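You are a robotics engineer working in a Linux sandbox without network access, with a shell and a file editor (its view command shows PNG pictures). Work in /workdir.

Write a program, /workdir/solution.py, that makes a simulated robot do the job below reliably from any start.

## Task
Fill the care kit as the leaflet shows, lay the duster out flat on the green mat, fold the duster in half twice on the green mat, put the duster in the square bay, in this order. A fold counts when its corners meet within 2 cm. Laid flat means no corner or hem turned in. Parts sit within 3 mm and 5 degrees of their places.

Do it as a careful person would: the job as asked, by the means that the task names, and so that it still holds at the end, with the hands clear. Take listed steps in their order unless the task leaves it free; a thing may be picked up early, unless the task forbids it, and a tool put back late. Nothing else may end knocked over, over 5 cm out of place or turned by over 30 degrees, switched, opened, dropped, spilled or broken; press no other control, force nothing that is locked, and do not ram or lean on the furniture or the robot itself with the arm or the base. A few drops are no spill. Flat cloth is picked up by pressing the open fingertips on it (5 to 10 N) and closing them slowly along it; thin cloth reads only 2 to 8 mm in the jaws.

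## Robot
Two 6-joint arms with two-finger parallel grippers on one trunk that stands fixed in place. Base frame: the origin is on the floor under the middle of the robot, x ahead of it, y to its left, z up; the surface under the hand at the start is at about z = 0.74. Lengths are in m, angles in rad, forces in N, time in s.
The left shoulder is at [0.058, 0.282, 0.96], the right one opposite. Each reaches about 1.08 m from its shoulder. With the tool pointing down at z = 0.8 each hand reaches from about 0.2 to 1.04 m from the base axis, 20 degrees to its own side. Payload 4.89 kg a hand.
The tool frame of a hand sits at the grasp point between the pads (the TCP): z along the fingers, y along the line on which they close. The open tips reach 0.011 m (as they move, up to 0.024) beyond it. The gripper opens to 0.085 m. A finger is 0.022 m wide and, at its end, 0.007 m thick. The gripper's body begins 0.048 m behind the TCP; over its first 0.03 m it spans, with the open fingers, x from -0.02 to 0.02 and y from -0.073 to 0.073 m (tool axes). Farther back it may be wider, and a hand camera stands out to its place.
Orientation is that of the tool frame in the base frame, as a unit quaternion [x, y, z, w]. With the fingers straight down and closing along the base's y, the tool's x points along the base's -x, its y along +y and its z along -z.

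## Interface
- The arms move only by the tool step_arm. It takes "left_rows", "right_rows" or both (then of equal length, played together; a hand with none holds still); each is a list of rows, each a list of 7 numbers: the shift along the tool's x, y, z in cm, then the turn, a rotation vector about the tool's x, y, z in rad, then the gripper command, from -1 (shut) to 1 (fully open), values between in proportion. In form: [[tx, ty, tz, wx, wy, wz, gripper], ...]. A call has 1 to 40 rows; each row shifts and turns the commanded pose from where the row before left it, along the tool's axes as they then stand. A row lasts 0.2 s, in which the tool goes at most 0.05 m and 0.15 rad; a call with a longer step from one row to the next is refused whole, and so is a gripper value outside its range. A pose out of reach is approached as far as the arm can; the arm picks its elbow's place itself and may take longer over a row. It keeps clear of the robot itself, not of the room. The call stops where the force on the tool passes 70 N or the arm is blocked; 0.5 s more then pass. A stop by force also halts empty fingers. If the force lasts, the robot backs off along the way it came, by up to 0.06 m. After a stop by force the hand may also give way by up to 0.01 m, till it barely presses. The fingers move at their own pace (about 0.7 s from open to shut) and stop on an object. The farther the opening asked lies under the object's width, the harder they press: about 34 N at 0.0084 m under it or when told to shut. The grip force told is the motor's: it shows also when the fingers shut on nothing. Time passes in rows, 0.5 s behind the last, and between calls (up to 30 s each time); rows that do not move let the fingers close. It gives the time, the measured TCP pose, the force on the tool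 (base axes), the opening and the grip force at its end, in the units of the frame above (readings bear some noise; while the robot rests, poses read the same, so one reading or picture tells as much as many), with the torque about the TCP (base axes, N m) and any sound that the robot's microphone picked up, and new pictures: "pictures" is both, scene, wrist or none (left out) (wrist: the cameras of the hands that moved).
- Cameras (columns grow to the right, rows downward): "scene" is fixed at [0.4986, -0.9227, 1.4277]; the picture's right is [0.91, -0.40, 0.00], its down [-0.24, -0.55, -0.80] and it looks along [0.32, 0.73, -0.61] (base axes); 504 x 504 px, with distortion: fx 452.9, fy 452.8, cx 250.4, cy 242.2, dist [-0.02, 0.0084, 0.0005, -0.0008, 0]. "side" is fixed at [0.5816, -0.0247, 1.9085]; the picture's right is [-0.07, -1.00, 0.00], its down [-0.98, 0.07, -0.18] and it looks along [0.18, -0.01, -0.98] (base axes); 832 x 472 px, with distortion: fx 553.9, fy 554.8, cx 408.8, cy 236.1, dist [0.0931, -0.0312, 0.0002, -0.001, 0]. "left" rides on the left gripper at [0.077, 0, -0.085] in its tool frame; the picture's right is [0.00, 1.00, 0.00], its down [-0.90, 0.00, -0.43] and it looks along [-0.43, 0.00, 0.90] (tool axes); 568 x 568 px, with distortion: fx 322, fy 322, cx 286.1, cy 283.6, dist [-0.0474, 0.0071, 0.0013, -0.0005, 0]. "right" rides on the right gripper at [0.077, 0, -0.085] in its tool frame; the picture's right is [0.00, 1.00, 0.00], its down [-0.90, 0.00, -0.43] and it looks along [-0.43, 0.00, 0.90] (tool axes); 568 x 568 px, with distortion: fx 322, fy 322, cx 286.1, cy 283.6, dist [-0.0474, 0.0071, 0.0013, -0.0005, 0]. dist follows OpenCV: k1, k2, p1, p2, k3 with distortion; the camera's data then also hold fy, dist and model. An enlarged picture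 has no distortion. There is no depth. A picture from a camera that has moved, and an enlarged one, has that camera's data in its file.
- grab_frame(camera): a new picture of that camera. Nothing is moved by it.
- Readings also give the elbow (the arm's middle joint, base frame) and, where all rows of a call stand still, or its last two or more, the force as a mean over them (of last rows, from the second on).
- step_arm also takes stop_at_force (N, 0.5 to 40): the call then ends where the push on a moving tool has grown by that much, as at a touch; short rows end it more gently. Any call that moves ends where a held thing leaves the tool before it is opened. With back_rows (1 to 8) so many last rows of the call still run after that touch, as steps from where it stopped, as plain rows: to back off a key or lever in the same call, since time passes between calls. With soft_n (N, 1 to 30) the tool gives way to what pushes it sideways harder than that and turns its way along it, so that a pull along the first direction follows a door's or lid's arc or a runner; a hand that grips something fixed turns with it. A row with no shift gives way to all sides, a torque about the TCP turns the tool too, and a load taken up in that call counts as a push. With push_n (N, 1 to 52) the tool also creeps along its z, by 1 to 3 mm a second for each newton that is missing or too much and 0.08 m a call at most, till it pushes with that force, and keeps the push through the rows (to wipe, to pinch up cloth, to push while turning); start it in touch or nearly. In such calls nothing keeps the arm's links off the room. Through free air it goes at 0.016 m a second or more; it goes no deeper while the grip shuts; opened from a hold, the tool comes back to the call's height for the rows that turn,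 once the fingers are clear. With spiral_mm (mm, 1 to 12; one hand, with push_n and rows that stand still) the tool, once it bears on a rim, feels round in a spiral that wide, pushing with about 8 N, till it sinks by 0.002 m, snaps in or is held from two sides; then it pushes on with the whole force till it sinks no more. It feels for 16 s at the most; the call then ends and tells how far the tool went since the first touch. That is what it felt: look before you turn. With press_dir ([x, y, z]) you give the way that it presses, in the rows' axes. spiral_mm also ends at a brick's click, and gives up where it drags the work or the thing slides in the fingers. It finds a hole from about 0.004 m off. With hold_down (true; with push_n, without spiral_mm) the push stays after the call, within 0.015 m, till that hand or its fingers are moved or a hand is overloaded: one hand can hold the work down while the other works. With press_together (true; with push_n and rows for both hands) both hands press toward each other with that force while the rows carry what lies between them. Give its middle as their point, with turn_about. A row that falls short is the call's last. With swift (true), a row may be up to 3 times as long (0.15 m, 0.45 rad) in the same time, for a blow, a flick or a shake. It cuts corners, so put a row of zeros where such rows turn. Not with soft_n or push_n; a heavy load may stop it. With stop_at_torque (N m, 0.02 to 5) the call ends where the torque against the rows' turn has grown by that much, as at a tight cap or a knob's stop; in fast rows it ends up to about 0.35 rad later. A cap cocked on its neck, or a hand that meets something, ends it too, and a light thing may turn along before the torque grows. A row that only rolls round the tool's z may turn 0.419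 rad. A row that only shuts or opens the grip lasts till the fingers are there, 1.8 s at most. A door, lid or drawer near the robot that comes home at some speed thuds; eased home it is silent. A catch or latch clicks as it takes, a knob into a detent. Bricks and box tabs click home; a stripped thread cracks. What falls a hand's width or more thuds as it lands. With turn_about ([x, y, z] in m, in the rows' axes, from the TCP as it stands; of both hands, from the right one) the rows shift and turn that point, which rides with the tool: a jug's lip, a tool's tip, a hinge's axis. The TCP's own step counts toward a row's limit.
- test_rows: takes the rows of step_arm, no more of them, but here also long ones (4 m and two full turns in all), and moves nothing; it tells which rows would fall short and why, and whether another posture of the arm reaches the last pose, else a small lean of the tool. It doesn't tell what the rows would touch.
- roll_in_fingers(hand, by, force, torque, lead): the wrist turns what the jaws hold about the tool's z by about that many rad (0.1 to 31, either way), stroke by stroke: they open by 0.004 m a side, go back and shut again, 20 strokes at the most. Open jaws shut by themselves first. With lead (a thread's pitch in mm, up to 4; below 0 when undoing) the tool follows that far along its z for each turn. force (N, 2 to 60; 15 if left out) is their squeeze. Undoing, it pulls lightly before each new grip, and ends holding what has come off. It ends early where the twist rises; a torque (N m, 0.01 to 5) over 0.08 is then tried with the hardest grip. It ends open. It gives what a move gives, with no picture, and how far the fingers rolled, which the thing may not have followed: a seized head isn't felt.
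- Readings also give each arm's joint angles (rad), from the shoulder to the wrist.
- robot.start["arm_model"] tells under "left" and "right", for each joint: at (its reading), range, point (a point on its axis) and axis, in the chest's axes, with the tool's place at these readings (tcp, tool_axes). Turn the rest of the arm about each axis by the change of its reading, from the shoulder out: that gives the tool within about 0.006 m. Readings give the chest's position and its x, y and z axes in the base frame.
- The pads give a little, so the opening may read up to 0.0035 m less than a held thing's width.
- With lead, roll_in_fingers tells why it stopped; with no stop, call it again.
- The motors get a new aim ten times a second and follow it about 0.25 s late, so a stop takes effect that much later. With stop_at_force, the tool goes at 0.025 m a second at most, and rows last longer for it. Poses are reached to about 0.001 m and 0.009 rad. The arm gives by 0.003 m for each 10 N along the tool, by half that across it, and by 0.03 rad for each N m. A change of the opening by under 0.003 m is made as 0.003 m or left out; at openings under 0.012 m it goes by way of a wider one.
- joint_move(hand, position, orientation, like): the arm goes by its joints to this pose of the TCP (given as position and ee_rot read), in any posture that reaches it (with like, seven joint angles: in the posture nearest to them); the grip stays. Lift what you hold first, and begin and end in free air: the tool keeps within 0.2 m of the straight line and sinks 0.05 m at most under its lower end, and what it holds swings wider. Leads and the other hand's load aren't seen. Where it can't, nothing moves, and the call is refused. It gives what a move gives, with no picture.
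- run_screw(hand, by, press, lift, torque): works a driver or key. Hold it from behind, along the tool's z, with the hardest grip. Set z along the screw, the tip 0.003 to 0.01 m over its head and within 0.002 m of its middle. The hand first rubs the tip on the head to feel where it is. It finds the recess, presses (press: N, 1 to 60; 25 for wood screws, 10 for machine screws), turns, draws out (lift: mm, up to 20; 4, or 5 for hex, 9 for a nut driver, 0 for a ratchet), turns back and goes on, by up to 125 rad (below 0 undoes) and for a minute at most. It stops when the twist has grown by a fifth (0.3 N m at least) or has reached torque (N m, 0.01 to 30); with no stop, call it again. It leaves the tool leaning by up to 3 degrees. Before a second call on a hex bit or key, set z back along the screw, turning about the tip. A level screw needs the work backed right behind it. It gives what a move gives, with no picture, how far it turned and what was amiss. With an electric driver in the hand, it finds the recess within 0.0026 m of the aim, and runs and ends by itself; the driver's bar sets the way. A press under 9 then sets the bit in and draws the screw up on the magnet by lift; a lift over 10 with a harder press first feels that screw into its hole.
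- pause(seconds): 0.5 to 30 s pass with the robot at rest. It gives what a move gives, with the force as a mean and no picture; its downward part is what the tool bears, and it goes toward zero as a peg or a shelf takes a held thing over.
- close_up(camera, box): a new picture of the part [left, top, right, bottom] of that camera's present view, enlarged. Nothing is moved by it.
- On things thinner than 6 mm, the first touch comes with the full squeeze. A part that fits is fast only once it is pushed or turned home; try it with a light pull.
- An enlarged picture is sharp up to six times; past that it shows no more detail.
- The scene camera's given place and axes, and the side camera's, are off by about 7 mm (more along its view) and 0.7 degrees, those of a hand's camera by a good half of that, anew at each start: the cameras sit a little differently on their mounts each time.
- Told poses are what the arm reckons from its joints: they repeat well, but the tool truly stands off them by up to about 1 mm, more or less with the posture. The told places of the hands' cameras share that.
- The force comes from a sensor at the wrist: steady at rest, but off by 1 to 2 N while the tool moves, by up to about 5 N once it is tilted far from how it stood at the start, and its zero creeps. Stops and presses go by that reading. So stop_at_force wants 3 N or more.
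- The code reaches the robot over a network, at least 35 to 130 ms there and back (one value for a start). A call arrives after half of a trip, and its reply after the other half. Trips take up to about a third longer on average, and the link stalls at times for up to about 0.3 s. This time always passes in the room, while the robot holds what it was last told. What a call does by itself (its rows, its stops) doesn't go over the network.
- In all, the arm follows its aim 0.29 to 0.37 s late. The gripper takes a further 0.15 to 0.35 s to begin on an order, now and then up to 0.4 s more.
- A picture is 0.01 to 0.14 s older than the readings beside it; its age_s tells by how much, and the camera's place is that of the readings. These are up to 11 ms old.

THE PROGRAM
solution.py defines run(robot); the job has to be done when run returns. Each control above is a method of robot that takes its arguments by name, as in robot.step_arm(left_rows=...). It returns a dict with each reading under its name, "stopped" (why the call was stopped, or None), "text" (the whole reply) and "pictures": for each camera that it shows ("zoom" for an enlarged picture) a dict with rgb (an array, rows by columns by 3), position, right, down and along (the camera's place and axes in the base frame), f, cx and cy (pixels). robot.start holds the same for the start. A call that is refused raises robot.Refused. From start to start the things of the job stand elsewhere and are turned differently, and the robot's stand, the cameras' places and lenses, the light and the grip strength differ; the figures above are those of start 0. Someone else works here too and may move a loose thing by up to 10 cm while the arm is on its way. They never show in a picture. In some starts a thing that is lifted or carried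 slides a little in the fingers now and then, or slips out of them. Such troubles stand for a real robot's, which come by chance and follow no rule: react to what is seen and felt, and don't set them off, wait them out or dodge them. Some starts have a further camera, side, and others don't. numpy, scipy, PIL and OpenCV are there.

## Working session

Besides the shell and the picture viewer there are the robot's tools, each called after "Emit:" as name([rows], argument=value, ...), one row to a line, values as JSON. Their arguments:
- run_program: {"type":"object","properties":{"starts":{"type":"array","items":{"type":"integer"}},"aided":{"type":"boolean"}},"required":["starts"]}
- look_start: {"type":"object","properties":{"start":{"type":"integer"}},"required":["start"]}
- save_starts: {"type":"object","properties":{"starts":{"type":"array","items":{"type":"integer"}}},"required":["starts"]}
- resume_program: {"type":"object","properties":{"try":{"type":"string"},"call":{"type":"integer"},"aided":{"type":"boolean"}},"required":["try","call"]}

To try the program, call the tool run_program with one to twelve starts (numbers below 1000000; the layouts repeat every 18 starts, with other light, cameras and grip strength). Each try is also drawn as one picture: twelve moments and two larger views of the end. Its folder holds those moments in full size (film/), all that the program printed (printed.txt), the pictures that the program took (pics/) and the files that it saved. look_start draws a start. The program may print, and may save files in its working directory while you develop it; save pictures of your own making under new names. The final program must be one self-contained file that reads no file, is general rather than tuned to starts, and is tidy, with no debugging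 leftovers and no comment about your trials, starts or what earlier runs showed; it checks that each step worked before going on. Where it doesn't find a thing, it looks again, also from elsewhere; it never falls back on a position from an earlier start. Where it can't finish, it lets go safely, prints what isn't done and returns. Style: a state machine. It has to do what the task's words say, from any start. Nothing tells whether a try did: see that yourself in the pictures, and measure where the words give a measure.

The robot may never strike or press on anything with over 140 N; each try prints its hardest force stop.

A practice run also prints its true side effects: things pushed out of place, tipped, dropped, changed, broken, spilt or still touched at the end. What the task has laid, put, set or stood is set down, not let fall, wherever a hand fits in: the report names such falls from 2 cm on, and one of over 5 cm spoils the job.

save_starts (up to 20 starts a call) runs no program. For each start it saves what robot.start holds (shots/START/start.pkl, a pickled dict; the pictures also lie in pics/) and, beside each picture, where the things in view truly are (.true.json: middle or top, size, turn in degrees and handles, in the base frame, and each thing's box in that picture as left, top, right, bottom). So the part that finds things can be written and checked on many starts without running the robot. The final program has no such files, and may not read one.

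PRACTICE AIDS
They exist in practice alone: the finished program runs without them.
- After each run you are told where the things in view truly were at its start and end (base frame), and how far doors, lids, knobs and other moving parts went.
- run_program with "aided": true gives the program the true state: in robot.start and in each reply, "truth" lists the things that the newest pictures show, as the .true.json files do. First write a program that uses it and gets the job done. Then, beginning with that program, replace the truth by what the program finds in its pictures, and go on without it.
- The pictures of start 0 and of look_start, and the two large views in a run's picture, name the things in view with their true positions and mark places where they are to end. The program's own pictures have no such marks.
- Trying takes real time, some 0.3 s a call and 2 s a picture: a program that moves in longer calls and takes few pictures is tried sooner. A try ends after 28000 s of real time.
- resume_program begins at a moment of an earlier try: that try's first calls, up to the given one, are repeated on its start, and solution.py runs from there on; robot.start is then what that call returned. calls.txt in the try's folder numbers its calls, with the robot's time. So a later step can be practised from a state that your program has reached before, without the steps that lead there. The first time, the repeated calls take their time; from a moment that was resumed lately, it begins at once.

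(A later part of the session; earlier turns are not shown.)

Emit:
run_program(starts=[72,73,74,75,76,77,78,79,80,81,82,83], aided=true)

```text
start 72: the program ran to its end; ended at 1195 s after 451 calls; force stops 0; side effects: none; picture: runs/048_start72/film.png
truly, at the start (base frame, m): wax tin middle [0.717, 0.124, 0.753], turned -7.0 degrees; horsehair brush middle [0.655, 0.313, 0.756], turned 100.0 degrees; balm bottle middle [0.783, 0.352, 0.779], turned 119.0 degrees; edge slicker middle [0.623, 0.407, 0.771], turned -7.0 degrees; duster middle [0.932, 0.204, 0.762], its own corners [[0.94, 0.323, 0.745], [0.909, 0.206, 0.741], [1.024, 0.117, 0.741], [0.875, 0.274, 0.76]], 20% lying open; green mat top [0.79, -0.11, 0.74], turned -90.0 degrees; square bay top [0.738, -0.42, 0.745], turned -90.0 degrees; care kit tray middle [0.78, -0.42, 0.751], turned -90.0 degrees
truly, at the end (base frame, m): wax tin middle [0.715, 0.106, 0.753], turned -11.0 degrees; horsehair brush middle [0.655, 0.313, 0.756], turned 100.0 degrees; balm bottle middle [0.783, 0.352, 0.779], turned 119.0 degrees; edge slicker middle [0.623, 0.407, 0.771], turned -7.0 degrees; duster middle [0.74, -0.418, 0.748], its own corners [[0.814, -0.36, 0.746], [0.811, -0.341, 0.747], [0.808, -0.342, 0.75], [0.809, -0.353, 0.751]], 27% lying open; green mat top [0.79, -0.11, 0.74], turned -90.0 degrees; square bay top [0.738, -0.42, 0.745], turned -90.0 degrees; care kit tray middle [0.78, -0.42, 0.751], turned -90.0 degrees; door lever middle [0.389, 0.672, 1.021], turned to -0.0 degrees (shut 0.0, open 40.0)
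truly, parts that move: door lever turns from 0 (shut) to 40 (open) degrees: -0 at the start, -0 to -0 on the way, -0 at the end

start 73: the program ran to its end; ended at 523 s after 205 calls; force stops 0; side effects: none; picture: runs/048_start73/film.png
truly, at the start (base frame, m): wax tin middle [0.648, 0.208, 0.753], turned 125.0 degrees; horsehair brush middle [0.775, 0.412, 0.756], turned -111.0 degrees; balm bottle middle [0.661, 0.297, 0.779], turned -122.0 degrees; edge slicker middle [0.644, 0.377, 0.771], turned 76.0 degrees; duster middle [0.904, 0.266, 0.764], its own corners [[0.924, 0.386, 0.745], [0.893, 0.266, 0.741], [0.989, 0.158, 0.741], [0.868, 0.337, 0.78]], 20% lying open; green mat top [0.79, -0.01, 0.74], turned -90.0 degrees; square bay top [0.738, -0.32, 0.745], turned -90.0 degrees
truly, at the end (base frame, m): wax tin middle [0.622, 0.547, 0.753], turned -152.0 degrees; horsehair brush middle [0.775, 0.412, 0.756], turned -111.0 degrees; balm bottle middle [0.689, 0.545, 0.779], turned -31.0 degrees; edge slicker middle [0.644, 0.377, 0.771], turned 76.0 degrees; duster middle [0.764, -0.003, 0.742], its own corners [[0.618, 0.149, 0.742], [0.645, -0.127, 0.741], [0.91, -0.153, 0.741], [0.911, 0.14, 0.745]], 99% lying open; green mat top [0.79, -0.01, 0.74], turned -90.0 degrees; square bay top [0.738, -0.32, 0.745], turned -90.0 degrees; care kit tray middle [0.78, -0.32, 0.751], turned -90.0 degrees; door lever middle [0.389, 0.772, 1.021], turned to -0.0 degrees (shut 0.0, open 40.0)
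truly, parts that move: door lever turns from 0 (shut) to 40 (open) degrees: -0 at the start, -0 to -0 on the way, -0 at the end
Not done: the duster cannot be laid flat

start 74: the program ran to its end; ended at 610 s after 227 calls; force stops 0; side effects: none; picture: runs/048_start74/film.png
truly, at the start (base frame, m): wax tin middle [0.65, 0.256, 0.753], turned -92.0 degrees; horsehair brush middle [0.724, 0.436, 0.756], turned 81.0 degrees; balm bottle middle [0.719, 0.243, 0.779], turned 159.0 degrees; edge slicker middle [0.715, 0.308, 0.771], turned 84.0 degrees; duster middle [0.882, 0.293, 0.758], its own corners [[0.834, 0.402, 0.741], [0.89, 0.309, 0.741], [0.984, 0.25, 0.741], [0.81, 0.273, 0.741]], 23% lying open; green mat top [0.79, -0.01, 0.74], turned -90.0 degrees; square bay top [0.738, -0.32, 0.745], turned -90.0 degrees; care kit tray middle [0.78, -0.32, 0.751], turned -90.0 degrees
truly, at the end (base frame, m): wax tin middle [0.622, 0.547, 0.753], turned -3.0 degrees; horsehair brush middle [0.724, 0.436, 0.756], turned 81.0 degrees; balm bottle middle [0.688, 0.546, 0.779], turned -113.0 degrees; edge slicker middle [0.76, 0.546, 0.771], turned 171.0 degrees; duster middle [0.732, -0.318, 0.749], its own corners [[0.807, -0.242, 0.749], [0.807, -0.242, 0.755], [0.753, -0.244, 0.754], [0.748, -0.248, 0.746]], 26% lying open; green mat top [0.79, -0.01, 0.74], turned -90.0 degrees; square bay top [0.738, -0.32, 0.745], turned -90.0 degrees; care kit tray middle [0.78, -0.32, 0.751], turned -90.0 degrees; door lever middle [0.389, 0.772, 1.021], turned to -0.0 degrees (shut 0.0, open 40.0)
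truly, parts that move: door lever turns from 0 (shut) to 40 (open) degrees: -0 at the start, -0 to -0 on the way, -0 at the end

start 75: the program ran to its end; ended at 473 s after 183 calls; force stops 0; side effects: none; picture: runs/048_start75/film.png
truly, at the start (base frame, m): wax tin middle [0.725, 0.244, 0.753], turned -62.0 degrees; horsehair brush middle [0.645, 0.254, 0.756], turned 6.0 degrees; balm bottle middle [0.671, 0.442, 0.779], turned -17.0 degrees; edge slicker middle [0.757, 0.354, 0.771], turned 117.0 degrees; duster middle [0.907, 0.333, 0.762], its own corners [[0.869, 0.446, 0.741], [0.887, 0.329, 0.741], [0.985, 0.302, 0.742], [0.839, 0.326, 0.741]], 18% lying open; green mat top [0.79, 0.04, 0.74], turned -90.0 degrees; square bay top [0.738, -0.27, 0.745], turned -90.0 degrees; care kit tray middle [0.78, -0.27, 0.751], turned -90.0 degrees
truly, at the end (base frame, m): wax tin middle [0.72, 0.237, 0.753], turned -66.0 degrees; horsehair brush middle [0.69, 0.595, 0.756], turned 180.0 degrees; balm bottle middle [0.759, 0.594, 0.779], turned 75.0 degrees; edge slicker middle [0.831, 0.594, 0.771], turned -152.0 degrees; duster middle [0.768, 0.036, 0.742], its own corners [[0.622, -0.108, 0.741], [0.623, 0.181, 0.744], [0.915, 0.18, 0.745], [0.91, -0.113, 0.741]], 99% lying open; green mat top [0.79, 0.04, 0.74], turned -90.0 degrees; square bay top [0.738, -0.27, 0.745], turned -90.0 degrees; care kit tray middle [0.78, -0.27, 0.751], turned -90.0 degrees; door lever middle [0.389, 0.822, 1.021], turned to -0.0 degrees (shut 0.0, open 40.0)
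truly, parts that move: door lever turns from 0 (shut) to 40 (open) degrees: -0 at the start, -0 to -0 on the way, -0 at the end
Not done: the duster cannot be laid flat

start 76: the program ran to its end; ended at 548 s after 212 calls; force stops 0; side effects: none; picture: runs/048_start76/film.png
truly, at the start (base frame, m): wax tin middle [0.737, 0.375, 0.753], turned -107.0 degrees; horsehair brush middle [0.655, 0.277, 0.756], turned 103.0 degrees; balm bottle middle [0.735, 0.095, 0.779], turned -133.0 degrees; edge slicker middle [0.689, 0.195, 0.771], turned -44.0 degrees; duster middle [0.901, 0.139, 0.76], its own corners [[0.847, 0.231, 0.741], [0.878, 0.127, 0.741], [1.02, 0.078, 0.746], [0.834, 0.138, 0.741]], 20% lying open; green mat top [0.79, -0.11, 0.74], turned -90.0 degrees; square bay top [0.738, -0.42, 0.745], turned -90.0 degrees; care kit tray middle [0.78, -0.42, 0.751], turned -90.0 degrees
truly, at the end (base frame, m): wax tin middle [0.737, 0.375, 0.753], turned -107.0 degrees; horsehair brush middle [0.62, 0.446, 0.756], turned 180.0 degrees; balm bottle middle [0.691, 0.445, 0.779], turned -44.0 degrees; edge slicker middle [0.758, 0.446, 0.771], turned 47.0 degrees; duster middle [0.733, -0.082, 0.742], its own corners [[0.869, 0.075, 0.741], [0.596, 0.041, 0.76], [0.597, -0.232, 0.747], [0.886, -0.219, 0.746]], 97% lying open; green mat top [0.79, -0.11, 0.74], turned -90.0 degrees; square bay top [0.738, -0.42, 0.745], turned -90.0 degrees; care kit tray middle [0.78, -0.42, 0.751], turned -90.0 degrees
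truly, parts that move: door lever turns from 0 (shut) to 40 (open) degrees: -0 at the start, -0 to -0 on the way, -0 at the end
Not done: the duster cannot be laid flat

start 77: the program ran to its end; ended at 553 s after 202 calls; force stops 0; side effects: none; picture: runs/048_start77/film.png
truly, at the start (base frame, m): wax tin middle [0.761, 0.271, 0.753], turned -130.0 degrees; horsehair brush middle [0.619, 0.165, 0.756], turned -153.0 degrees; balm bottle middle [0.717, 0.155, 0.779], turned 28.0 degrees; edge slicker middle [0.801, 0.351, 0.771], turned -61.0 degrees; duster middle [0.873, 0.178, 0.758], its own corners [[0.896, 0.301, 0.741], [0.901, 0.198, 0.741], [0.909, 0.027, 0.741], [0.828, 0.225, 0.742]], 28% lying open; green mat top [0.79, -0.11, 0.74], turned -90.0 degrees; square bay top [0.738, -0.42, 0.745], turned -90.0 degrees
truly, at the end (base frame, m): wax tin middle [0.62, 0.445, 0.753], turned -42.0 degrees; horsehair brush middle [0.689, 0.444, 0.756], turned 0.0 degrees; balm bottle middle [0.762, 0.444, 0.779], turned 117.0 degrees; edge slicker middle [0.801, 0.351, 0.771], turned -61.0 degrees; duster middle [0.764, -0.071, 0.743], its own corners [[0.639, -0.223, 0.751], [0.629, 0.051, 0.741], [0.914, 0.077, 0.745], [0.89, -0.21, 0.741]], 91% lying open; green mat top [0.79, -0.11, 0.74], turned -90.0 degrees; square bay top [0.738, -0.42, 0.745], turned -90.0 degrees; care kit tray middle [0.78, -0.42, 0.751], turned -90.0 degrees; door lever middle [0.389, 0.672, 1.021], turned to -0.0 degrees (shut 0.0, open 40.0)
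truly, parts that move: door lever turns from 0 (shut) to 40 (open) degrees: -0 at the start, -0 to -0 on the way, -0 at the end
Not done: the duster cannot be laid flat

start 78: the program ran to its end; ended at 831 s after 297 calls; force stops 0; side effects: none; picture: runs/048_start78/film.png
truly, at the start (base frame, m): wax tin middle [0.645, 0.245, 0.753], turned -101.0 degrees; horsehair brush middle [0.695, 0.333, 0.756], turned 3.0 degrees; balm bottle middle [0.677, 0.44, 0.779], turned -100.0 degrees; edge slicker middle [0.719, 0.254, 0.771], turned -26.0 degrees; duster middle [0.878, 0.357, 0.759], its own corners [[0.849, 0.472, 0.741], [0.886, 0.369, 0.741], [0.976, 0.265, 0.741], [0.866, 0.414, 0.781]], 23% lying open; green mat top [0.79, 0.04, 0.74], turned -90.0 degrees; square bay top [0.738, -0.27, 0.745], turned -90.0 degrees; care kit tray middle [0.78, -0.27, 0.751], turned -90.0 degrees
truly, at the end (base frame, m): wax tin middle [0.62, 0.597, 0.753], turned -10.0 degrees; horsehair brush middle [0.69, 0.596, 0.756], turned -180.0 degrees; balm bottle middle [0.759, 0.596, 0.779], turned -9.0 degrees; edge slicker middle [0.831, 0.595, 0.771], turned 62.0 degrees; duster middle [0.736, -0.27, 0.75], its own corners [[0.675, -0.192, 0.749], [0.67, -0.204, 0.746], [0.65, -0.217, 0.756], [0.657, -0.213, 0.747]], 28% lying open; green mat top [0.79, 0.04, 0.74], turned -90.0 degrees; square bay top [0.738, -0.27, 0.745], turned -90.0 degrees; care kit tray middle [0.78, -0.27, 0.751], turned -90.0 degrees; door lever middle [0.389, 0.822, 1.021], turned to -0.0 degrees (shut 0.0, open 40.0)
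truly, parts that move: door lever turns from 0 (shut) to 40 (open) degrees: -0 at the start, -0 to -0 on the way, -0 at the end

start 79: the program ran to its end; ended at 631 s after 238 calls; force stops 0; side effects: none; picture: runs/048_start79/film.png
truly, at the start (base frame, m): wax tin middle [0.757, 0.08, 0.753], turned 15.0 degrees; horsehair brush middle [0.734, 0.421, 0.756], turned 161.0 degrees; balm bottle middle [0.712, 0.317, 0.779], turned 154.0 degrees; edge slicker middle [0.654, 0.25, 0.771], turned -138.0 degrees; duster middle [0.909, 0.246, 0.764], its own corners [[0.899, 0.364, 0.743], [0.932, 0.26, 0.741], [1.003, 0.158, 0.741], [0.856, 0.279, 0.758]], 19% lying open; green mat top [0.79, -0.01, 0.74], turned -90.0 degrees; square bay top [0.738, -0.32, 0.745], turned -90.0 degrees; care kit tray middle [0.78, -0.32, 0.751], turned -90.0 degrees
truly, at the end (base frame, m): wax tin middle [0.621, 0.544, 0.753], turned 104.0 degrees; horsehair brush middle [0.734, 0.421, 0.756], turned 161.0 degrees; balm bottle middle [0.691, 0.544, 0.779], turned -117.0 degrees; edge slicker middle [0.76, 0.543, 0.771], turned -50.0 degrees; duster middle [0.692, -0.038, 0.748], its own corners [[0.666, 0.091, 0.743], [0.607, -0.048, 0.741], [0.594, 0.0, 0.741], [0.621, 0.024, 0.742]], 32% lying open; green mat top [0.79, -0.01, 0.74], turned -90.0 degrees; square bay top [0.738, -0.32, 0.745], turned -90.0 degrees; care kit tray middle [0.78, -0.32, 0.751], turned -90.0 degrees; door lever middle [0.389, 0.772, 1.021], turned to -0.0 degrees (shut 0.0, open 40.0)
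truly, parts that move: door lever turns from 0 (shut) to 40 (open) degrees: -0 at the start, -0 to -0 on the way, -0 at the end
Not done: the duster's corners cannot be made to meet

start 80: the program ran to its end; ended at 1193 s after 438 calls; force stops 0; side effects: none; picture: runs/048_start80/film.png
truly, at the start (base frame, m): wax tin middle [0.599, 0.109, 0.753], turned -32.0 degrees; horsehair brush middle [0.726, 0.311, 0.756], turned 166.0 degrees; balm bottle middle [0.708, 0.154, 0.779], turned -64.0 degrees; edge slicker middle [0.606, 0.276, 0.771], turned 16.0 degrees; duster middle [0.925, 0.159, 0.758], its own corners [[0.902, 0.267, 0.741], [0.908, 0.163, 0.741], [1.028, 0.046, 0.741], [0.827, 0.156, 0.741]], 31% lying open; green mat top [0.79, -0.11, 0.74], turned -90.0 degrees; square bay top [0.738, -0.42, 0.745], turned -90.0 degrees
truly, at the end (base frame, m): wax tin middle [0.622, 0.444, 0.753], turned 62.0 degrees; horsehair brush middle [0.69, 0.447, 0.756], turned 180.0 degrees; balm bottle middle [0.762, 0.447, 0.779], turned 26.0 degrees; edge slicker middle [0.606, 0.276, 0.771], turned 16.0 degrees; duster middle [0.734, -0.415, 0.749], its own corners [[0.819, -0.353, 0.746], [0.818, -0.35, 0.748], [0.78, -0.335, 0.75], [0.784, -0.336, 0.75]], 29% lying open; green mat top [0.79, -0.11, 0.74], turned -90.0 degrees; square bay top [0.738, -0.42, 0.745], turned -90.0 degrees; care kit tray middle [0.78, -0.42, 0.751], turned -90.0 degrees; door lever middle [0.389, 0.672, 1.021], turned to -0.0 degrees (shut 0.0, open 40.0)
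truly, parts that move: door lever turns from 0 (shut) to 40 (open) degrees: -0 at the start, -0 to -0 on the way, -0 at the end

start 81: the program ran to its end; ended at 1212 s after 447 calls; force stops 0; side effects: none; picture: runs/048_start81/film.png
truly, at the start (base frame, m): wax tin middle [0.632, 0.248, 0.753], turned 54.0 degrees; horsehair brush middle [0.633, 0.386, 0.756], turned -170.0 degrees; balm bottle middle [0.713, 0.309, 0.779], turned 73.0 degrees; edge slicker middle [0.752, 0.253, 0.771], turned 0.0 degrees; duster middle [0.918, 0.38, 0.761], its own corners [[0.906, 0.497, 0.742], [0.922, 0.397, 0.741], [1.011, 0.267, 0.741], [0.853, 0.414, 0.748]], 20% lying open; green mat top [0.79, 0.04, 0.74], turned -90.0 degrees; square bay top [0.738, -0.27, 0.745], turned -90.0 degrees; care kit tray middle [0.78, -0.27, 0.751], turned -90.0 degrees
truly, at the end (base frame, m): wax tin middle [0.619, 0.598, 0.753], turned 144.0 degrees; horsehair brush middle [0.633, 0.386, 0.756], turned -170.0 degrees; balm bottle middle [0.691, 0.596, 0.779], turned 164.0 degrees; edge slicker middle [0.759, 0.597, 0.771], turned 90.0 degrees; duster middle [0.736, -0.27, 0.749], its own corners [[0.666, -0.202, 0.757], [0.67, -0.197, 0.755], [0.662, -0.202, 0.752], [0.664, -0.204, 0.75]], 25% lying open; green mat top [0.79, 0.04, 0.74], turned -90.0 degrees; square bay top [0.738, -0.27, 0.745], turned -90.0 degrees; care kit tray middle [0.78, -0.27, 0.751], turned -90.0 degrees; door lever middle [0.389, 0.822, 1.021], turned to -0.0 degrees (shut 0.0, open 40.0)
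truly, parts that move: door lever turns from 0 (shut) to 40 (open) degrees: -0 at the start, -0 to -0 on the way, -0 at the end

start 82: the program ran to its end; ended at 1216 s after 455 calls; force stops 0; side effects: none; picture: runs/048_start82/film.png
truly, at the start (base frame, m): wax tin middle [0.703, 0.125, 0.753], turned -79.0 degrees; horsehair brush middle [0.764, 0.264, 0.756], turned 173.0 degrees; balm bottle middle [0.825, 0.404, 0.779], turned -2.0 degrees; edge slicker middle [0.633, 0.197, 0.771], turned -123.0 degrees; duster middle [0.896, 0.14, 0.76], its own corners [[0.869, 0.259, 0.741], [0.862, 0.141, 0.741], [0.998, 0.04, 0.741], [0.838, 0.138, 0.741]], 23% lying open; green mat top [0.79, -0.11, 0.74], turned -90.0 degrees; square bay top [0.738, -0.42, 0.745], turned -90.0 degrees; care kit tray middle [0.78, -0.42, 0.751], turned -90.0 degrees
truly, at the end (base frame, m): wax tin middle [0.663, 0.391, 0.753], turned 29.0 degrees; horsehair brush middle [0.695, 0.444, 0.756], turned -168.0 degrees; balm bottle middle [0.825, 0.404, 0.779], turned -2.0 degrees; edge slicker middle [0.633, 0.197, 0.771], turned -123.0 degrees; duster middle [0.74, -0.421, 0.749], its own corners [[0.814, -0.359, 0.746], [0.807, -0.351, 0.752], [0.804, -0.342, 0.748], [0.811, -0.354, 0.752]], 27% lying open; green mat top [0.79, -0.11, 0.74], turned -90.0 degrees; square bay top [0.738, -0.42, 0.745], turned -90.0 degrees; care kit tray middle [0.78, -0.42, 0.751], turned -90.0 degrees; door lever middle [0.389, 0.672, 1.021], turned to -0.0 degrees (shut 0.0, open 40.0)
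truly, parts that move: door lever turns from 0 (shut) to 40 (open) degrees: -0 at the start, -0 to -0 on the way, -0 at the end

start 83: the program ran to its end; ended at 759 s after 288 calls; force stops 0; side effects: none; picture: runs/048_start83/film.png
truly, at the start (base frame, m): wax tin middle [0.68, 0.097, 0.753], turned -55.0 degrees; horsehair brush middle [0.765, 0.266, 0.756], turned 81.0 degrees; balm bottle middle [0.664, 0.328, 0.779], turned 53.0 degrees; edge slicker middle [0.706, 0.194, 0.771], turned -118.0 degrees; duster middle [0.932, 0.16, 0.759], its own corners [[0.89, 0.26, 0.741], [0.92, 0.167, 0.741], [1.008, 0.124, 0.745], [0.856, 0.118, 0.741]], 22% lying open; green mat top [0.79, -0.11, 0.74], turned -90.0 degrees; square bay top [0.738, -0.42, 0.745], turned -90.0 degrees; door lever middle [0.389, 0.672, 1.021], turned to -0.0 degrees (shut 0.0, open 40.0); care kit tray middle [0.78, -0.42, 0.751], turned -90.0 degrees
truly, at the end (base frame, m): wax tin middle [0.62, 0.446, 0.753], turned 35.0 degrees; horsehair brush middle [0.689, 0.448, 0.756], turned -180.0 degrees; balm bottle middle [0.664, 0.328, 0.779], turned 53.0 degrees; edge slicker middle [0.741, 0.19, 0.752], turned -99.0 degrees; duster middle [0.728, -0.419, 0.75], its own corners [[0.77, -0.352, 0.747], [0.749, -0.349, 0.757], [0.811, -0.343, 0.746], [0.805, -0.342, 0.747]], 27% lying open; green mat top [0.79, -0.11, 0.74], turned -90.0 degrees; square bay top [0.738, -0.42, 0.745], turned -90.0 degrees; care kit tray middle [0.78, -0.42, 0.751], turned -90.0 degrees; door lever middle [0.389, 0.672, 1.021], turned to -0.0 degrees (shut 0.0, open 40.0)
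truly, parts that move: door lever turns from 0 (shut) to 40 (open) degrees: -0 at the start, -0 to -0 on the way, -0 at the end
```

```bash
cd /workdir; python3 dev/ops.py 048; grep -h "STRETCH\|GIVEUP\|PAT" runs/048_*/log.txt; python3 dev/f1.py 048; for d in runs/048_*; do grep -h TRIAL $d/log.txt | sed "s/TRIAL/${d##*start}/"; done | sort -k3,3n -s | sed 's/np.float64//; s/{.*}//'
```

```text
start72 [0:0.17] corner [1:0.30] hem [2:0.59] hem [3:0.93 283x294 c[2,2,1,1] z 3 0 0 0] smooth [4:0.96 292x293 c[4,3,0,2] z 0 1 0 0] [5:0.96 290x292 c[3,3,2,1] z 1 1 0 0] [6:0.49 147x297 F1 3D8 xy8 z 2 0 4 4] [7:0.48 145x293 F1 3D9 xy9 z 1 0 2 2] [8:0.26 155x150 F2 3D19 xy19 z 0 1 4 5] [9:0.26 154x150 F2 3D19 xy19 z 0 0 3 5] [10:0.27 151x155 F2 3D19 xy19 z 5 6 9 11] [11:0.27 151x155 F2 3D19 xy19 z 5 6 9 10]

start73 [0:0.18] corner [1:0.42] hem [2:0.45] hem [3:0.85 277x281 c[6,5,1] z 7 0 0 0] hem [4:0.91 281x292 c[5,7,2] z 2 0 1 0] smooth [5:0.95 292x294 c[3,3,1,22] z 3 0 1 0] brush_ [6:0.95 290x295 c[17,3,3,0] z 2 0 1 0] clean [7:0.93 284x295 c[17,9,6,1] z 3 0 0 1] smooth [8:0.97 294x295 c[17,4,2,1] z 3 0 1 2] brush_ [9:0.96 291x296 c[18,4,3,1] z 2 0 1 2] flip-FAIL [10:0.91 286x289 c[19,2,3,2] z 1 0 1 3] hem [11:0.87 259x295 c[6,5,3,3] z 0 6 0 3] smooth

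start74 [0:0.23] corner [1:0.55] hem [2:0.79] smooth [3:0.89 292x291 c[2,1,5] z 0 0 0 0] hem [4:0.90 277x292 c[7,6,3,5] z 7 0 0 0] smooth [5:0.97 294x294 c[2,4,4,1] z 5 0 0 0] [6:0.96 291x294 c[0,4,0,3] z 5 0 0 0] [7:0.50 147x299 F1 3D7 xy7 z 2 1 2 9] [8:0.49 145x296 F1 3D57 xy57 z 11 5 5 5] [9:0.25 147x148 F2 3D61 xy61 z 3 9 9 0] [10:0.24 146x147 F2 3D61 xy61 z 3 9 9 0] [11:0.26 151x151 F2 3D59 xy59 z 8 14 15 5] [12:0.26 150x151 F2 3D59 xy59 z 8 14 13 5]

start75 [0:0.18] corner [1:0.38] hem [2:0.35] hem [3:0.44] hem [4:0.43] hem-FAIL [5:0.43] hem-FAIL [6:0.42] hem-FAIL [7:0.38] corner [8:0.41] hem [9:0.83] smooth [10:0.88 291x289 c[4,8,3] z 0 8 3 0] hem [11:0.92 278x293 c[10,7,2,6] z 0 1 2 0] smooth

start76 [0:0.19] corner [1:0.31] hem [2:0.50] hem [3:0.89 278x289 c[4,2,3] z 3 0 3 0] smooth [4:0.95 291x292 c[3,1,13,3] z 4 0 3 0] brush_ [5:0.95 289x294 c[3,1,19,3] z 3 5 3 0] clean [6:0.93 285x294 c[4,1,21,5] z 3 0 2 0] smooth [7:0.96 292x293 c[0,2,19,3] z 0 0 0 0] brush_ [8:0.96 292x293 c[1,2,19,2] z 0 0 0 0] flip [9:0.86 262x294 c[1,2,2,20] z 22 14 5 4] smooth [10:0.85 257x295 c[2,6,7,20] z 20 12 0 4] brush_ [11:0.85 257x295 c[1,6,7,13] z 20 17 0 4] clean

start77 [0:0.27] corner [1:0.38] hem [2:0.49] hem [3:0.51] hem [4:0.47] hem-FAIL [5:0.51] hem-FAIL [6:0.51] corner [7:0.38] hem [8:0.48] hem-FAIL [9:0.51] hem [10:0.50] hem [11:0.51] hem

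start78 [0:0.22] corner [1:0.37] hem [2:0.32] hem [3:0.88 267x291 c[4,8,6,2] z 0 1 13 0] smooth [4:0.95 291x289 c[3,3,2,5] z 1 1 11 4] [5:0.95 292x290 c[3,4,4,4] z 1 0 6 3] [6:0.49 147x295 F1 3D10 xy7 z 0 4 10 1] [7:0.44] [8:0.28 153x161 F2 3D42 xy41 z 2 0 6 1] [9:0.27 152x158 F2 3D41 xy40 z 2 0 8 1] [10:0.27 158x156 F2 3D35 xy34 z 8 5 16 6] [11:0.27 159x156 F2 3D36 xy35 z 8 5 15 6]

start79 [0:0.17] corner [1:0.36] hem [2:0.36] hem [3:0.82] smooth [4:0.91 282x290 c[1,2,4,6] z 8 0 5 4] clean [5:0.94 287x293 c[3,5,2,14] z 5 2 0 4] smooth [6:0.97 293x293 c[0,2,1,0] z 3 0 1 4] [7:0.94 288x289 c[0,2,3,2] z 4 0 2 3] [8:0.49 148x295 F1 3D8 xy6 z 6 0 0 6] [9:0.45] [10:0.32]

start80 [0:0.32] corner [1:0.43] hem [2:0.51] hem [3:0.81] smooth [4:0.95 291x289 c[3,3,4,3] z 0 1 0 8] [5:0.96 292x290 c[5,3,2,4] z 1 1 0 7] [6:0.49 148x295 F1 3D4 xy4 z 2 3 0 0] [7:0.52 157x290 F1 3D32 xy32 z 0 1 0 0] [8:0.29 161x161 F2 3D43 xy43 z 0 2 5 5] [9:0.28 158x159 F2 3D42 xy42 z 0 2 5 5] [10:0.29 162x160 F2 3D43 xy42 z 5 7 10 10] [11:0.29 162x160 F2 3D43 xy42 z 5 7 9 9]

start81 [0:0.19] corner [1:0.52] hem [2:0.48] hem-FAIL [3:0.48] hem [4:0.93 287x290 c[13,5,6,2] z 8 0 19 0] smooth [5:0.95 292x290 c[11,3,3,2] z 7 0 16 0] brush_ [6:0.95 292x290 c[10,4,3,2] z 7 0 16 0] clean [7:0.92 280x292 c[16,1,4,7] z 9 0 11 0] smooth [8:0.96 293x290 c[5,2,3,5] z 9 0 7 0] [9:0.94 289x288 c[4,3,4,5] z 7 0 2 0] [10:0.49 148x294 F1 3D9 xy7 z 8 0 0 2] [11:0.49 146x296 F1 3D8 xy7 z 6 3 0 0] [12:0.26 152x151 F2 3D8 xy8 z 13 10 8 5] [13:0.25 148x147 F2 3D9 xy9 z 14 10 7 5] [14:0.27 154x154 F2 3D11 xy9 z 17 14 12 9] [15:0.27 154x154 F2 3D10 xy9 z 16 14 11 9]

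start82 [0:0.23] corner [1:0.41] hem [2:0.41] hem [3:0.41] hem [4:0.81] smooth [5:0.92 283x288 c[10,4,3,1] z 5 0 3 4] brush_ [6:0.92 284x289 c[10,4,3,2] z 5 0 2 4] clean [7:0.91 278x288 c[6,4,5,2] z 3 0 1 4] smooth [8:0.95 290x290 c[3,3,4,4] z 3 0 3 4] [9:0.94 288x290 c[5,5,4,3] z 3 0 4 5] [10:0.49 147x294 F1 3D8 xy6 z 7 2 0 0] [11:0.49 146x295 F1 3D7 xy5 z 7 1 0 0] [12:0.27 156x151 F2 3D20 xy20 z 0 6 2 7] [13:0.26 152x148 F2 3D19 xy19 z 0 6 1 6] [14:0.27 152x156 F2 3D19 xy19 z 5 11 8 12] [15:0.27 153x155 F2 3D19 xy19 z 5 11 7 11]

start83 [0:0.23] corner [1:0.27] hem [2:0.52] hem [3:0.92 285x288 c[1,8,5,2] z 15 5 1 0] smooth [4:0.94 292x287 c[1,5,1,1] z 10 4 2 0] [5:0.95 290x289 c[2,4,2,4] z 6 2 4 1] [6:0.49 148x293 F1 3D8 xy4 z 11 6 0 3] [7:0.49 147x294 F1 3D57 xy57 z 3 6 0 3] [8:0.26 154x152 F2 3D63 xy62 z 0 12 0 1] [9:0.25 150x148 F2 3D61 xy60 z 0 11 0 1] [10:0.27 153x156 F2 3D63 xy62 z 7 17 5 6] [11:0.27 154x156 F2 3D63 xy62 z 6 16 5 6]

STRETCH side ([289, 291, 288, 293], [0, 1, 0, 0]) -> ([289, 291, 292, 294], [1, 1, 0, 0])
PAT [[0.813, -0.36, 0.746], [0.81, -0.341, 0.747], [0.807, -0.342, 0.75], [0.808, -0.353, 0.752]] -> [[0.814, -0.36, 0.746], [0.811, -0.341, 0.747], [0.808, -0.342, 0.75], [0.809, -0.353, 0.751]]
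STRETCH side ([288, 291, 294, 291], [5, 0, 0, 0]) -> ([290, 290, 296, 287], [5, 0, 0, 0])
GIVEUP [[0.605, 0.14, 0.752], [0.62, -0.151, 0.746], [0.677, -0.155, 0.746], [0.661, 0.136, 0.746]]
PAT [[0.806, -0.242, 0.749], [0.806, -0.242, 0.755], [0.752, -0.244, 0.756], [0.747, -0.248, 0.746]] -> [[0.807, -0.242, 0.749], [0.807, -0.242, 0.755], [0.753, -0.244, 0.754], [0.748, -0.248, 0.746]]
STRETCH side ([292, 288, 286, 289], [1, 1, 11, 4]) -> ([290, 292, 290, 291], [1, 0, 6, 3])
GIVEUP [[0.614, -0.089, 0.741], [0.618, -0.092, 0.745], [0.609, 0.164, 0.749], [0.61, 0.17, 0.742]]
PAT [[0.674, -0.192, 0.749], [0.669, -0.204, 0.746], [0.65, -0.217, 0.757], [0.657, -0.212, 0.747]] -> [[0.675, -0.192, 0.749], [0.67, -0.204, 0.746], [0.65, -0.217, 0.756], [0.657, -0.213, 0.747]]
STRETCH diag ([289, 290, 294, 292], [3, 0, 1, 4]) -> ([290, 295, 294, 291], [4, 0, 2, 3])
GIVEUP [[0.563, 0.068, 0.679], [0.612, 0.128, 0.741], [0.605, -0.162, 0.741], [0.61, -0.173, 0.746]]
STRETCH side ([291, 294, 294, 280], [0, 1, 0, 8]) -> ([293, 292, 295, 287], [1, 1, 0, 7])
PAT [[0.818, -0.353, 0.746], [0.818, -0.349, 0.748], [0.779, -0.335, 0.751], [0.783, -0.335, 0.751]] -> [[0.819, -0.353, 0.746], [0.818, -0.35, 0.748], [0.78, -0.335, 0.75], [0.784, -0.336, 0.75]]
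STRETCH diag ([291, 289, 290, 284], [9, 0, 7, 0]) -> ([288, 295, 294, 288], [7, 0, 2, 0])
PAT [[0.666, -0.202, 0.758], [0.67, -0.197, 0.755], [0.662, -0.202, 0.753], [0.663, -0.204, 0.75]] -> [[0.666, -0.202, 0.757], [0.67, -0.197, 0.755], [0.662, -0.202, 0.752], [0.664, -0.204, 0.75]]
STRETCH side ([293, 291, 286, 289], [3, 0, 3, 4]) -> ([294, 289, 288, 290], [3, 0, 4, 5])
PAT [[0.813, -0.359, 0.746], [0.807, -0.351, 0.752], [0.804, -0.342, 0.749], [0.81, -0.354, 0.753]] -> [[0.814, -0.359, 0.746], [0.807, -0.351, 0.752], [0.804, -0.342, 0.748], [0.811, -0.354, 0.752]]
STRETCH diag ([286, 288, 289, 288], [10, 4, 2, 0]) -> ([294, 290, 294, 292], [6, 2, 4, 1])
GIVEUP [[0.668, 0.058, 0.744], [0.646, -0.226, 0.747], [0.603, -0.238, 0.741], [0.611, 0.055, 0.744]]
PAT [[0.769, -0.352, 0.748], [0.748, -0.349, 0.758], [0.81, -0.343, 0.746], [0.804, -0.342, 0.747]] -> [[0.77, -0.352, 0.747], [0.749, -0.349, 0.757], [0.811, -0.343, 0.746], [0.805, -0.342, 0.747]]
start72 held x 0.91 sgn -1.0 chord 289 pinch-mid -1 far-longer +4 dy -7 z 2/0 | chord 292 pinch-mid -0 far-longer -0 dy -5 z 4/4
start74 held x 0.62 sgn -1.0 chord 287 pinch-mid -4 far-longer +3 dy +2 z 9/2 | chord 290 pinch-mid +2 far-longer -1 dy +7 z 2/1
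start78 held x 0.91 sgn -1.0 chord 290 pinch-mid +0 far-longer +3 dy -5 z 10/1 | chord 290 pinch-mid -3 far-longer +1 dy -7 z 4/0
start79 held x 0.91 sgn -1.0 chord 290 pinch-mid +0 far-longer +2 dy -6 z 6/0 | chord 294 pinch-mid -2 far-longer -0 dy -6 z 6/0
start80 held x 0.64 sgn -1.0 chord 287 pinch-mid -2 far-longer +3 dy -3 z 2/0 | chord 292 pinch-mid -0 far-longer +1 dy -3 z 3/0
start81 held x 0.62 sgn -1.0 chord 288 pinch-mid +0 far-longer +2 dy -5 z 8/0 | chord 294 pinch-mid +1 far-longer +1 dy -7 z 2/0
start82 held x 0.91 sgn -1.0 chord 290 pinch-mid -1 far-longer +2 dy -5 z 7/0 | chord 289 pinch-mid +0 far-longer +2 dy -6 z 2/0
start83 held x 0.91 sgn -1.0 chord 292 pinch-mid -1 far-longer +3 dy -1 z 11/3 | chord 290 pinch-mid -1 far-longer -1 dy -4 z 6/0
72 4 0  R [38, 34] L [-33, -26] w 3.5 4.0 T (-0.1, (6.1)) pre 2 4
72 14 0  R [30, 22] L [-34, -26] w 3.5 6.5 T (0.21, (7.5)) pre 9 5
80 0 0  R [29, 25] L [-33, -31] w 3.6 4.4 T (-0.08, (8.9)) pre 4 5
80 10 0  R [32, 18] L [-24, -22] w 5.6 5.3 T (0.07, (7.3)) pre 34 38
81 7 0  R [33, 26] L [-30, -24] w 8.0 3.2 T (-0.01, (5.6)) pre 1 11
82 4 0  R [29, 25] L [-34, -26] w 4.4 3.3 T (-0.13, (9.0)) pre 12 10
83 1 0  R [26, 24] L [-29, -28] w 9.7 3.6 T (0.07, (9.4)) pre 6 7
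72 5 1  R [26, 24] L [-33, -43] w 3.5 3.2 T (0.01, (11.9)) pre 6 12
72 15 1  R [29, 31] L [-38, -33] w 3.5 5.3 T (-0.13, (18.3)) pre 5 8
80 1 1  R [34, 23] L [-38, -32] w 4.8 3.2 T (0.06, (14.4)) pre 4 4
80 11 1  R [22, 16] L [-33, -26] w 6.5 11.2 T (-0.18, (14.9)) pre 37 40
81 8 1  R [32, 32] L [-29, -34] w 6.0 3.2 T (-0.31, (10.5)) pre 3 16
82 5 1  R [30, 28] L [-37, -36] w 3.3 7.0 T (-0.06, (17.6)) pre 5 6
83 2 1  R [30, 27] L [-33, -35] w 4.7 4.3 T (0.34, (14.4)) pre 6 7
72 6 2  R [30, 30] L [-32, -31] w 4.5 5.3 T (0.07, (3.5)) pre 3 11
72 16 2  R [42, 29] L [-34, -32] w 8.0 10.7 T (0.03, (2.9)) pre 15 13
74 0 2  R [33, 28] L [-32, -28] w 4.0 6.7 T (0.19, (3.5)) pre 7 8
80 2 2  R [35, 23] L [-42, -30] w 4.8 3.2 T (-0.04, (5.4)) pre 5 15
80 12 2  R [29, 18] L [-29, -24] w 4.1 3.6 T (-0.1, (1.4)) pre 39 36
81 9 2  R [31, 31] L [-36, -39] w 4.4 3.6 T (0.1, (1.8)) pre 3 9
82 6 2  R [27, 22] L [-32, -30] w 4.8 3.7 T (0.0, (5.8)) pre 4 7
83 3 2  R [26, 22] L [-25, -30] w 4.7 4.0 T (-0.04, (3.9)) pre 10 42
72 7 3  R [18, 18] L [-30, -21] w 4.0 3.2 T (0.17, (6.2)) pre 3 8
80 3 3  R [28, 9] L [-18, -28] w 4.1 2.7 T (0.17, (8.1)) pre 16 25
80 13 3  R [2, 2] L [1, 1] w 0.0 0.0 T (-0.15, (-0.1)) pre 39 37
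81 0 3  R [18, 19] L [-21, -8] w 2.8 4.0 T (0.07, (4.4)) pre 7 10
81 10 3  R [17, 17] L [-24, -18] w 7.6 3.6 T (0.12, (4.8)) pre 4 9
82 7 3  R [20, 20] L [-20, -19] w 4.4 3.7 T (-0.03, (5.3)) pre 6 7
83 4 3  R [18, 7] L [-22, -20] w 3.2 3.2 T (0.17, (8.0)) pre 7 22
72 8 4  R [26, 23] L [-37, -41] w 3.5 4.0 T (-0.11, (8.9)) pre 5 13
78 0 4  R [25, 26] L [-28, -18] w 3.6 2.3 T (0.31, (11.2)) pre 8 11
80 4 4  R [22, 19] L [-16, -15] w 6.0 2.7 T (-0.14, (0.2)) pre 24 30
80 14 4  R [16, 14] L [-25, -14] w 4.1 3.6 T (-0.15, (11.9)) pre 30 33
81 1 4  R [22, 21] L [-22, -17] w 6.4 8.0 T (0.33, (12.4)) pre 2 13
81 11 4  R [17, 17] L [-27, -20] w 6.4 6.8 T (-0.24, (11.5)) pre 4 7
82 8 4  R [21, 17] L [-19, -19] w 10.0 5.2 T (-0.02, (15.9)) pre 4 7
83 5 4  R [23, 18] L [-22, -22] w 4.7 8.6 T (0.13, (13.8)) pre 10 16
72 9 5  R [34, 34] L [-3, -2] w 6.5 5.3 T (-0.19, (8.2)) pre 19 10
78 1 5  R [39, 37] L [-1, 0] w 11.2 10.8 T (0.21, (3.8)) pre 5 13
80 5 5  R [36, 33] L [-19, -2] w 3.2 4.1 T (-0.24, (6.4)) pre 22 29
80 15 5  R [0, 0] L [0, 0] w 0.0 0.0 T (-0.13, (-0.4)) pre 32 33
81 2 5  R [41, 40] L [-15, -1] w 2.8 4.8 T (-0.13, (6.3)) pre 6 16
82 9 5  R [40, 38] L [-13, 1] w 5.2 3.7 T (-0.25, (8.5)) pre 6 6
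72 0 6  R [30, 32] L [-30, -29] w 4.7 4.5 T (0.06, (8.2)) pre 5 8
72 10 6  R [35, 33] L [-51, -37] w 4.0 4.0 T (0.1, (10.4)) pre 17 9
78 2 6  R [29, 28] L [-26, -26] w 13.1 4.9 T (0.17, (5.9)) pre 5 13
80 6 6  R [31, 20] L [-33, -30] w 9.5 3.6 T (0.27, (11.8)) pre 28 38
81 3 6  R [29, 26] L [-23, -23] w 10.8 3.6 T (0.12, (5.6)) pre 8 16
82 0 6  R [25, 26] L [-33, -33] w 12.6 3.7 T (-0.25, (7.2)) pre 7 9
82 10 6  R [35, 33] L [-34, -33] w 8.1 3.7 T (-0.06, (7.1)) pre 1 8
72 1 7  R [32, 27] L [-40, -37] w 4.7 6.0 T (0.01, (5.7)) pre 4 6
72 11 7  R [31, 32] L [-40, -41] w 4.0 5.5 T (-0.08, (6.8)) pre 21 17
78 3 7  R [34, 34] L [-48, -42] w 4.0 4.3 T (0.24, (5.6)) pre 4 13
79 0 7  R [48, 36] L [-32, -30] w 3.4 6.1 T (0.15, (8.5)) pre 8 9
80 7 7  R [36, 26] L [-34, -31] w 7.7 3.6 T (0.04, (7.8)) pre 32 38
81 4 7  R [37, 35] L [-35, -32] w 4.8 4.0 T (-0.01, (7.0)) pre 12 8
82 1 7  R [35, 27] L [-38, -36] w 5.2 6.7 T (-0.08, (9.8)) pre 5 8
82 11 7  R [37, 33] L [-38, -36] w 6.7 4.1 T (-0.31, (5.5)) pre 2 7
72 2 8  R [30, 30] L [-39, -27] w 8.8 6.5 T (-0.01, (7.2)) pre 5 5
72 12 8  R [34, 39] L [-30, -26] w 5.3 4.0 T (-0.08, (9.3)) pre 17 5
78 4 8  R [15, 14] L [-14, -13] w 43.2 44.5 T (0.19, (4.1)) pre 6 11
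79 1 8  R [26, 20] L [-33, -25] w 3.4 3.0 T (0.09, (8.1)) pre 10 9
80 8 8  R [22, 20] L [-28, -20] w 8.8 4.1 T (-0.08, (8.8)) pre 33 33
81 5 8  R [29, 28] L [-33, -38] w 4.0 8.0 T (-0.02, (5.2)) pre 10 9
82 2 8  R [28, 28] L [-36, -33] w 3.7 3.7 T (-0.15, (8.0)) pre 9 9
82 12 8  R [31, 30] L [-32, -29] w 4.4 4.1 T (-0.02, (7.9)) pre 7 8
72 3 9  R [28, 26] L [-31, -27] w 4.7 4.7 T (0.17, (16.3)) pre 3 3
72 13 9  R [26, 19] L [-26, -24] w 6.7 3.5 T (0.2, (15.2)) pre 19 7
78 5 9  R [26, 26] L [-22, -22] w 88.0 8.8 T (0.37, (13.1)) pre 6 10
79 2 9  R [24, 21] L [-25, -25] w 9.9 3.4 T (0.26, (20.9)) pre 7 10
80 9 9  R [23, 17] L [-24, -20] w 7.7 2.7 T (-0.08, (14.4)) pre 34 35
81 6 9  R [28, 24] L [-25, -21] w 6.8 7.6 T (-0.24, (17.6)) pre 7 7
82 3 9  R [28, 21] L [-24, -25] w 6.3 4.1 T (0.17, (15.4)) pre 7 8
83 0 9  R [28, 30] L [-33, -31] w 3.6 5.0 T (0.25, (13.6)) pre 7 9
```

```bash
cd /workdir; grep -n "fold_again\|SHAPE 6" runs/044_start70/log.txt | cut -c1-260 | head -20; grep "^pinch" runs/044_start70/log.txt | sed -n 6,7p; for s in 63 71 67; do grep "fold<fold_again" runs/044_start$s/log.txt | cut -c1-200 | head -9; done
```

```text
171:SHAPE 6  area 0.493 open 0.51 top 0.753 box [0.695, -0.0898, -0.0023] [148.0, 295.0] flaw 4 cuts [1, 2, 2, 7] D [9, 6, 295, 291, 300, 286] corners [[0.623, -0.24, 0.744], [0.626, -0.231, 0.744], [0.628, 0.06, 0.741], [0.624, 0.055, 0.741]]
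181:SHAPE 6 c area 0.493 open 0.51 top 0.753 box [0.6946, -0.0896, -0.0006] [147.0, 295.0] flaw 4 cuts [1, 3, 2, 5] D [9, 6, 295, 291, 300, 286] corners [[0.623, -0.24, 0.744], [0.626, -0.231, 0.744], [0.628, 0.06, 0.741], [0.624, 0.055, 0.741]]
182:check_strip() -> fold_again
185:   #128 t=325/555 pinch<fold<fold_again {'stop_at_force': 4} l[0.6365, -0.0893, 0.7634] F[-0.3, 1.3, 1.6] w65.2 r[0.7524, -0.0898, 0.7614] F[-0.5, -0.3, 0.2] w64.8 
186:   #129 t=326/558 pinch<fold<fold_again {'push_n': 9} l[0.6375, -0.0899, 0.7624] F[-1.3, 1.8, 5.2] w65.6 r[0.7526, -0.0897, 0.7592] F[-2.7, -1.1, 11.3] w66.0 
187:   #130 t=335/595 pinch<fold<fold_again {'push_n': 9} l[0.6367, -0.0892, 0.7684] F[0.9, 1.2, 10.4] w4.4 r[0.7527, -0.0888, 0.7662] F[-0.3, -0.4, 9.0] w4.8 
191:   #132 t=342/618 follow<swing<fold<fold_again  l[0.5419, 0.0212, 0.9168] F[1.3, -0.2, 0.0] w4.4 r[0.5426, -0.0942, 0.9142] F[0.2, -0.3, -0.1] w4.4 
194:   #134 t=349/655 slip_off<fold<fold_again  l[0.7532, 0.0219, 0.7737] F[1.2, -0.2, 0.2] w16.4 r[0.7546, -0.0923, 0.7717] F[-1.4, -1.7, -0.5] w15.6 
195:   #135 t=352/665 slip_off<fold<fold_again  l[0.7399, 0.0123, 0.8605] F[0.9, 0.9, 0.2] w16.4 r[0.7406, -0.0927, 0.8603] F[0.2, 0.4, 0.2] w15.6 
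196:fold_again() -> turn_packet
pinch({left:([0.6428, -0.0896],[0.0006, 1.0],0.065,0),right:([0.7523, -0.0897],[0.0006, 1.0],0.065,0)}) -> True
pinch({left:([0.6889, -0.0534],[0.9991, 0.0432],0.036,0.95)}) -> True
   #216 t=559/865 pinch<fold<fold_again {'stop_at_force': 4} l[0.7793, 0.0318, 0.7607] F[-0.9, -0.8, 1.5] w65.3 r[0.6616, 0.031, 0.7633] F[-0.9, -0.5, 0.9] w65.3 
   #217 t=560/868 pinch<fold<fold_again {'push_n': 9} l[0.7794, 0.0317, 0.7596] F[-1.7, -0.1, 6.1] w65.5 r[0.663, 0.0309, 0.7616] F[-2.4, -0.8, 5.2] w65.5 
   #218 t=569/894 pinch<fold<fold_again {'push_n': 9} l[0.7796, 0.0314, 0.7664] F[-1.6, -1.2, 7.7] w4.1 r[0.6628, 0.0315, 0.7675] F[1.3, -1.7, 9.8] w4.1 
   #220 t=576/921 follow<swing<fold<fold_again  l[0.5401, 0.0949, 0.9105] F[-1.2, -1.3, 2.0] w4.1 r[0.5414, -0.0232, 0.9136] F[0.0, -0.9, 0.4] w4.1 
   #222 t=584/946 slip_off<fold<fold_again  l[0.7557, 0.0929, 0.7728] F[-1.6, -1.1, 1.8] w16.1 r[0.7533, -0.0234, 0.7739] F[0.3, -0.8, 0.5] w16.1 
   #223 t=586/959 slip_off<fold<fold_again  l[0.742, 0.094, 0.8597] F[-0.9, -1.2, 1.2] w16.1 r[0.7414, -0.0133, 0.8602] F[-0.2, -1.2, 0.6] w16.1 
   #406 t=1053/2276 pinch<fold<fold_again {'stop_at_force': 4} l[0.7773, 0.0265, 0.7607] F[-0.1, -0.3, 1.6] w65.3 r[0.664, 0.0255, 0.763] F[-1.1, -0.7, 1.5] w65.3 
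   #407 t=1054/2280 pinch<fold<fold_again {'push_n': 9} l[0.7776, 0.0264, 0.7596] F[-1.5, 1.0, 6.9] w65.3 r[0.6649, 0.0259, 0.7619] F[-2.5, -0.8, 5.6] w65.3 
   #408 t=1063/2336 pinch<fold<fold_again {'push_n': 9} l[0.7778, 0.0265, 0.7662] F[-0.6, -1.2, 8.6] w4.3 r[0.6638, 0.027, 0.7678] F[-0.7, -0.2, 10.4] w4.1 
   #137 t=360/630 pinch<fold<fold_again {'stop_at_force': 4} l[0.7535, 0.0687, 0.7607] F[-0.2, 0.1, 0.5] w65.2 r[0.6357, 0.0692, 0.7634] F[1.5, -0.8, 0.7] w65.2 
   #138 t=361/634 pinch<fold<fold_again {'push_n': 9} l[0.7539, 0.0684, 0.7587] F[-1.7, 0.6, 9.9] w65.7 r[0.6374, 0.0694, 0.7623] F[-0.1, -0.9, 9.8] w65.9 
   #139 t=370/672 pinch<fold<fold_again {'push_n': 9} l[0.7537, 0.0687, 0.7655] F[-0.2, 1.6, 9.1] w4.3 r[0.6368, 0.0699, 0.7685] F[3.4, -1.1, 10.6] w4.1 
   #141 t=377/701 follow<swing<fold<fold_again  l[0.5398, 0.0927, 0.9111] F[-0.2, -0.1, -0.1] w4.3 r[0.5403, -0.0234, 0.9129] F[0.2, -0.2, -0.9] w4.1 
   #143 t=384/731 slip_off<fold<fold_again  l[0.7536, 0.093, 0.7732] F[-0.4, 1.3, 2.2] w16.4 r[0.7527, -0.0237, 0.7752] F[-2.1, -0.1, -1.1] w16.0 
   #144 t=387/737 slip_off<fold<fold_again  l[0.7399, 0.093, 0.8599] F[-0.4, -0.2, 0.4] w16.4 r[0.7405, -0.0136, 0.8607] F[0.3, -0.4, -1.2] w16.0 
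   #293 t=780/1604 pinch<fold<fold_again {'stop_at_force': 4} l[0.7536, 0.0693, 0.7606] F[-0.3, -0.1, 1.2] w65.2 r[0.637, 0.0688, 0.7636] F[2.8, -0.1, 1.0] w65.2 
   #294 t=782/1610 pinch<fold<fold_again {'push_n': 9} l[0.7541, 0.0689, 0.7589] F[-1.0, 0.2, 6.7] w65.7 r[0.6394, 0.0697, 0.7622] F[-0.2, 0.7, 10.2] w65.9 
   #295 t=791/1666 pinch<fold<fold_again {'push_n': 9} l[0.7539, 0.0694, 0.7656] F[-2.5, 0.8, 9.9] w4.3 r[0.6384, 0.0702, 0.7683] F[3.8, 1.3, 10.3] w4.8 
   #110 t=290/460 pinch<fold<fold_again {'stop_at_force': 4} l[0.6367, -0.0895, 0.7634] F[0.4, 0.8, 0.1] w64.8 r[0.7516, -0.0887, 0.7618] F[0.6, 0.1, 0.7] w65.2 
   #111 t=291/464 pinch<fold<fold_again {'push_n': 9} l[0.6391, -0.0899, 0.7619] F[-1.3, 1.7, 8.9] w65.6 r[0.7519, -0.0885, 0.7591] F[-1.2, -0.6, 9.2] w66.0 
   #112 t=300/499 pinch<fold<fold_again {'push_n': 9} l[0.6378, -0.0893, 0.7681] F[0.6, 3.0, 10.6] w4.0 r[0.7517, -0.0891, 0.7658] F[-0.1, -0.7, 9.0] w4.0 
   #114 t=306/536 follow<swing<fold<fold_again  l[0.5421, 0.021, 0.9153] F[0.0, 0.8, -0.9] w4.0 r[0.5417, -0.091, 0.9123] F[0.6, 0.1, -0.2] w4.0 
   #116 t=314/571 slip_off<fold<fold_again  l[0.7533, 0.0215, 0.7749] F[-1.5, 0.8, -0.2] w15.9 r[0.7545, -0.0916, 0.7715] F[0.0, -0.2, 0.0] w15.9 
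   #117 t=316/577 slip_off<fold<fold_again  l[0.7401, 0.0117, 0.8609] F[-0.1, 0.3, -0.3] w15.9 r[0.7399, -0.0915, 0.8604] F[0.4, -0.3, 0.6] w15.9 
```

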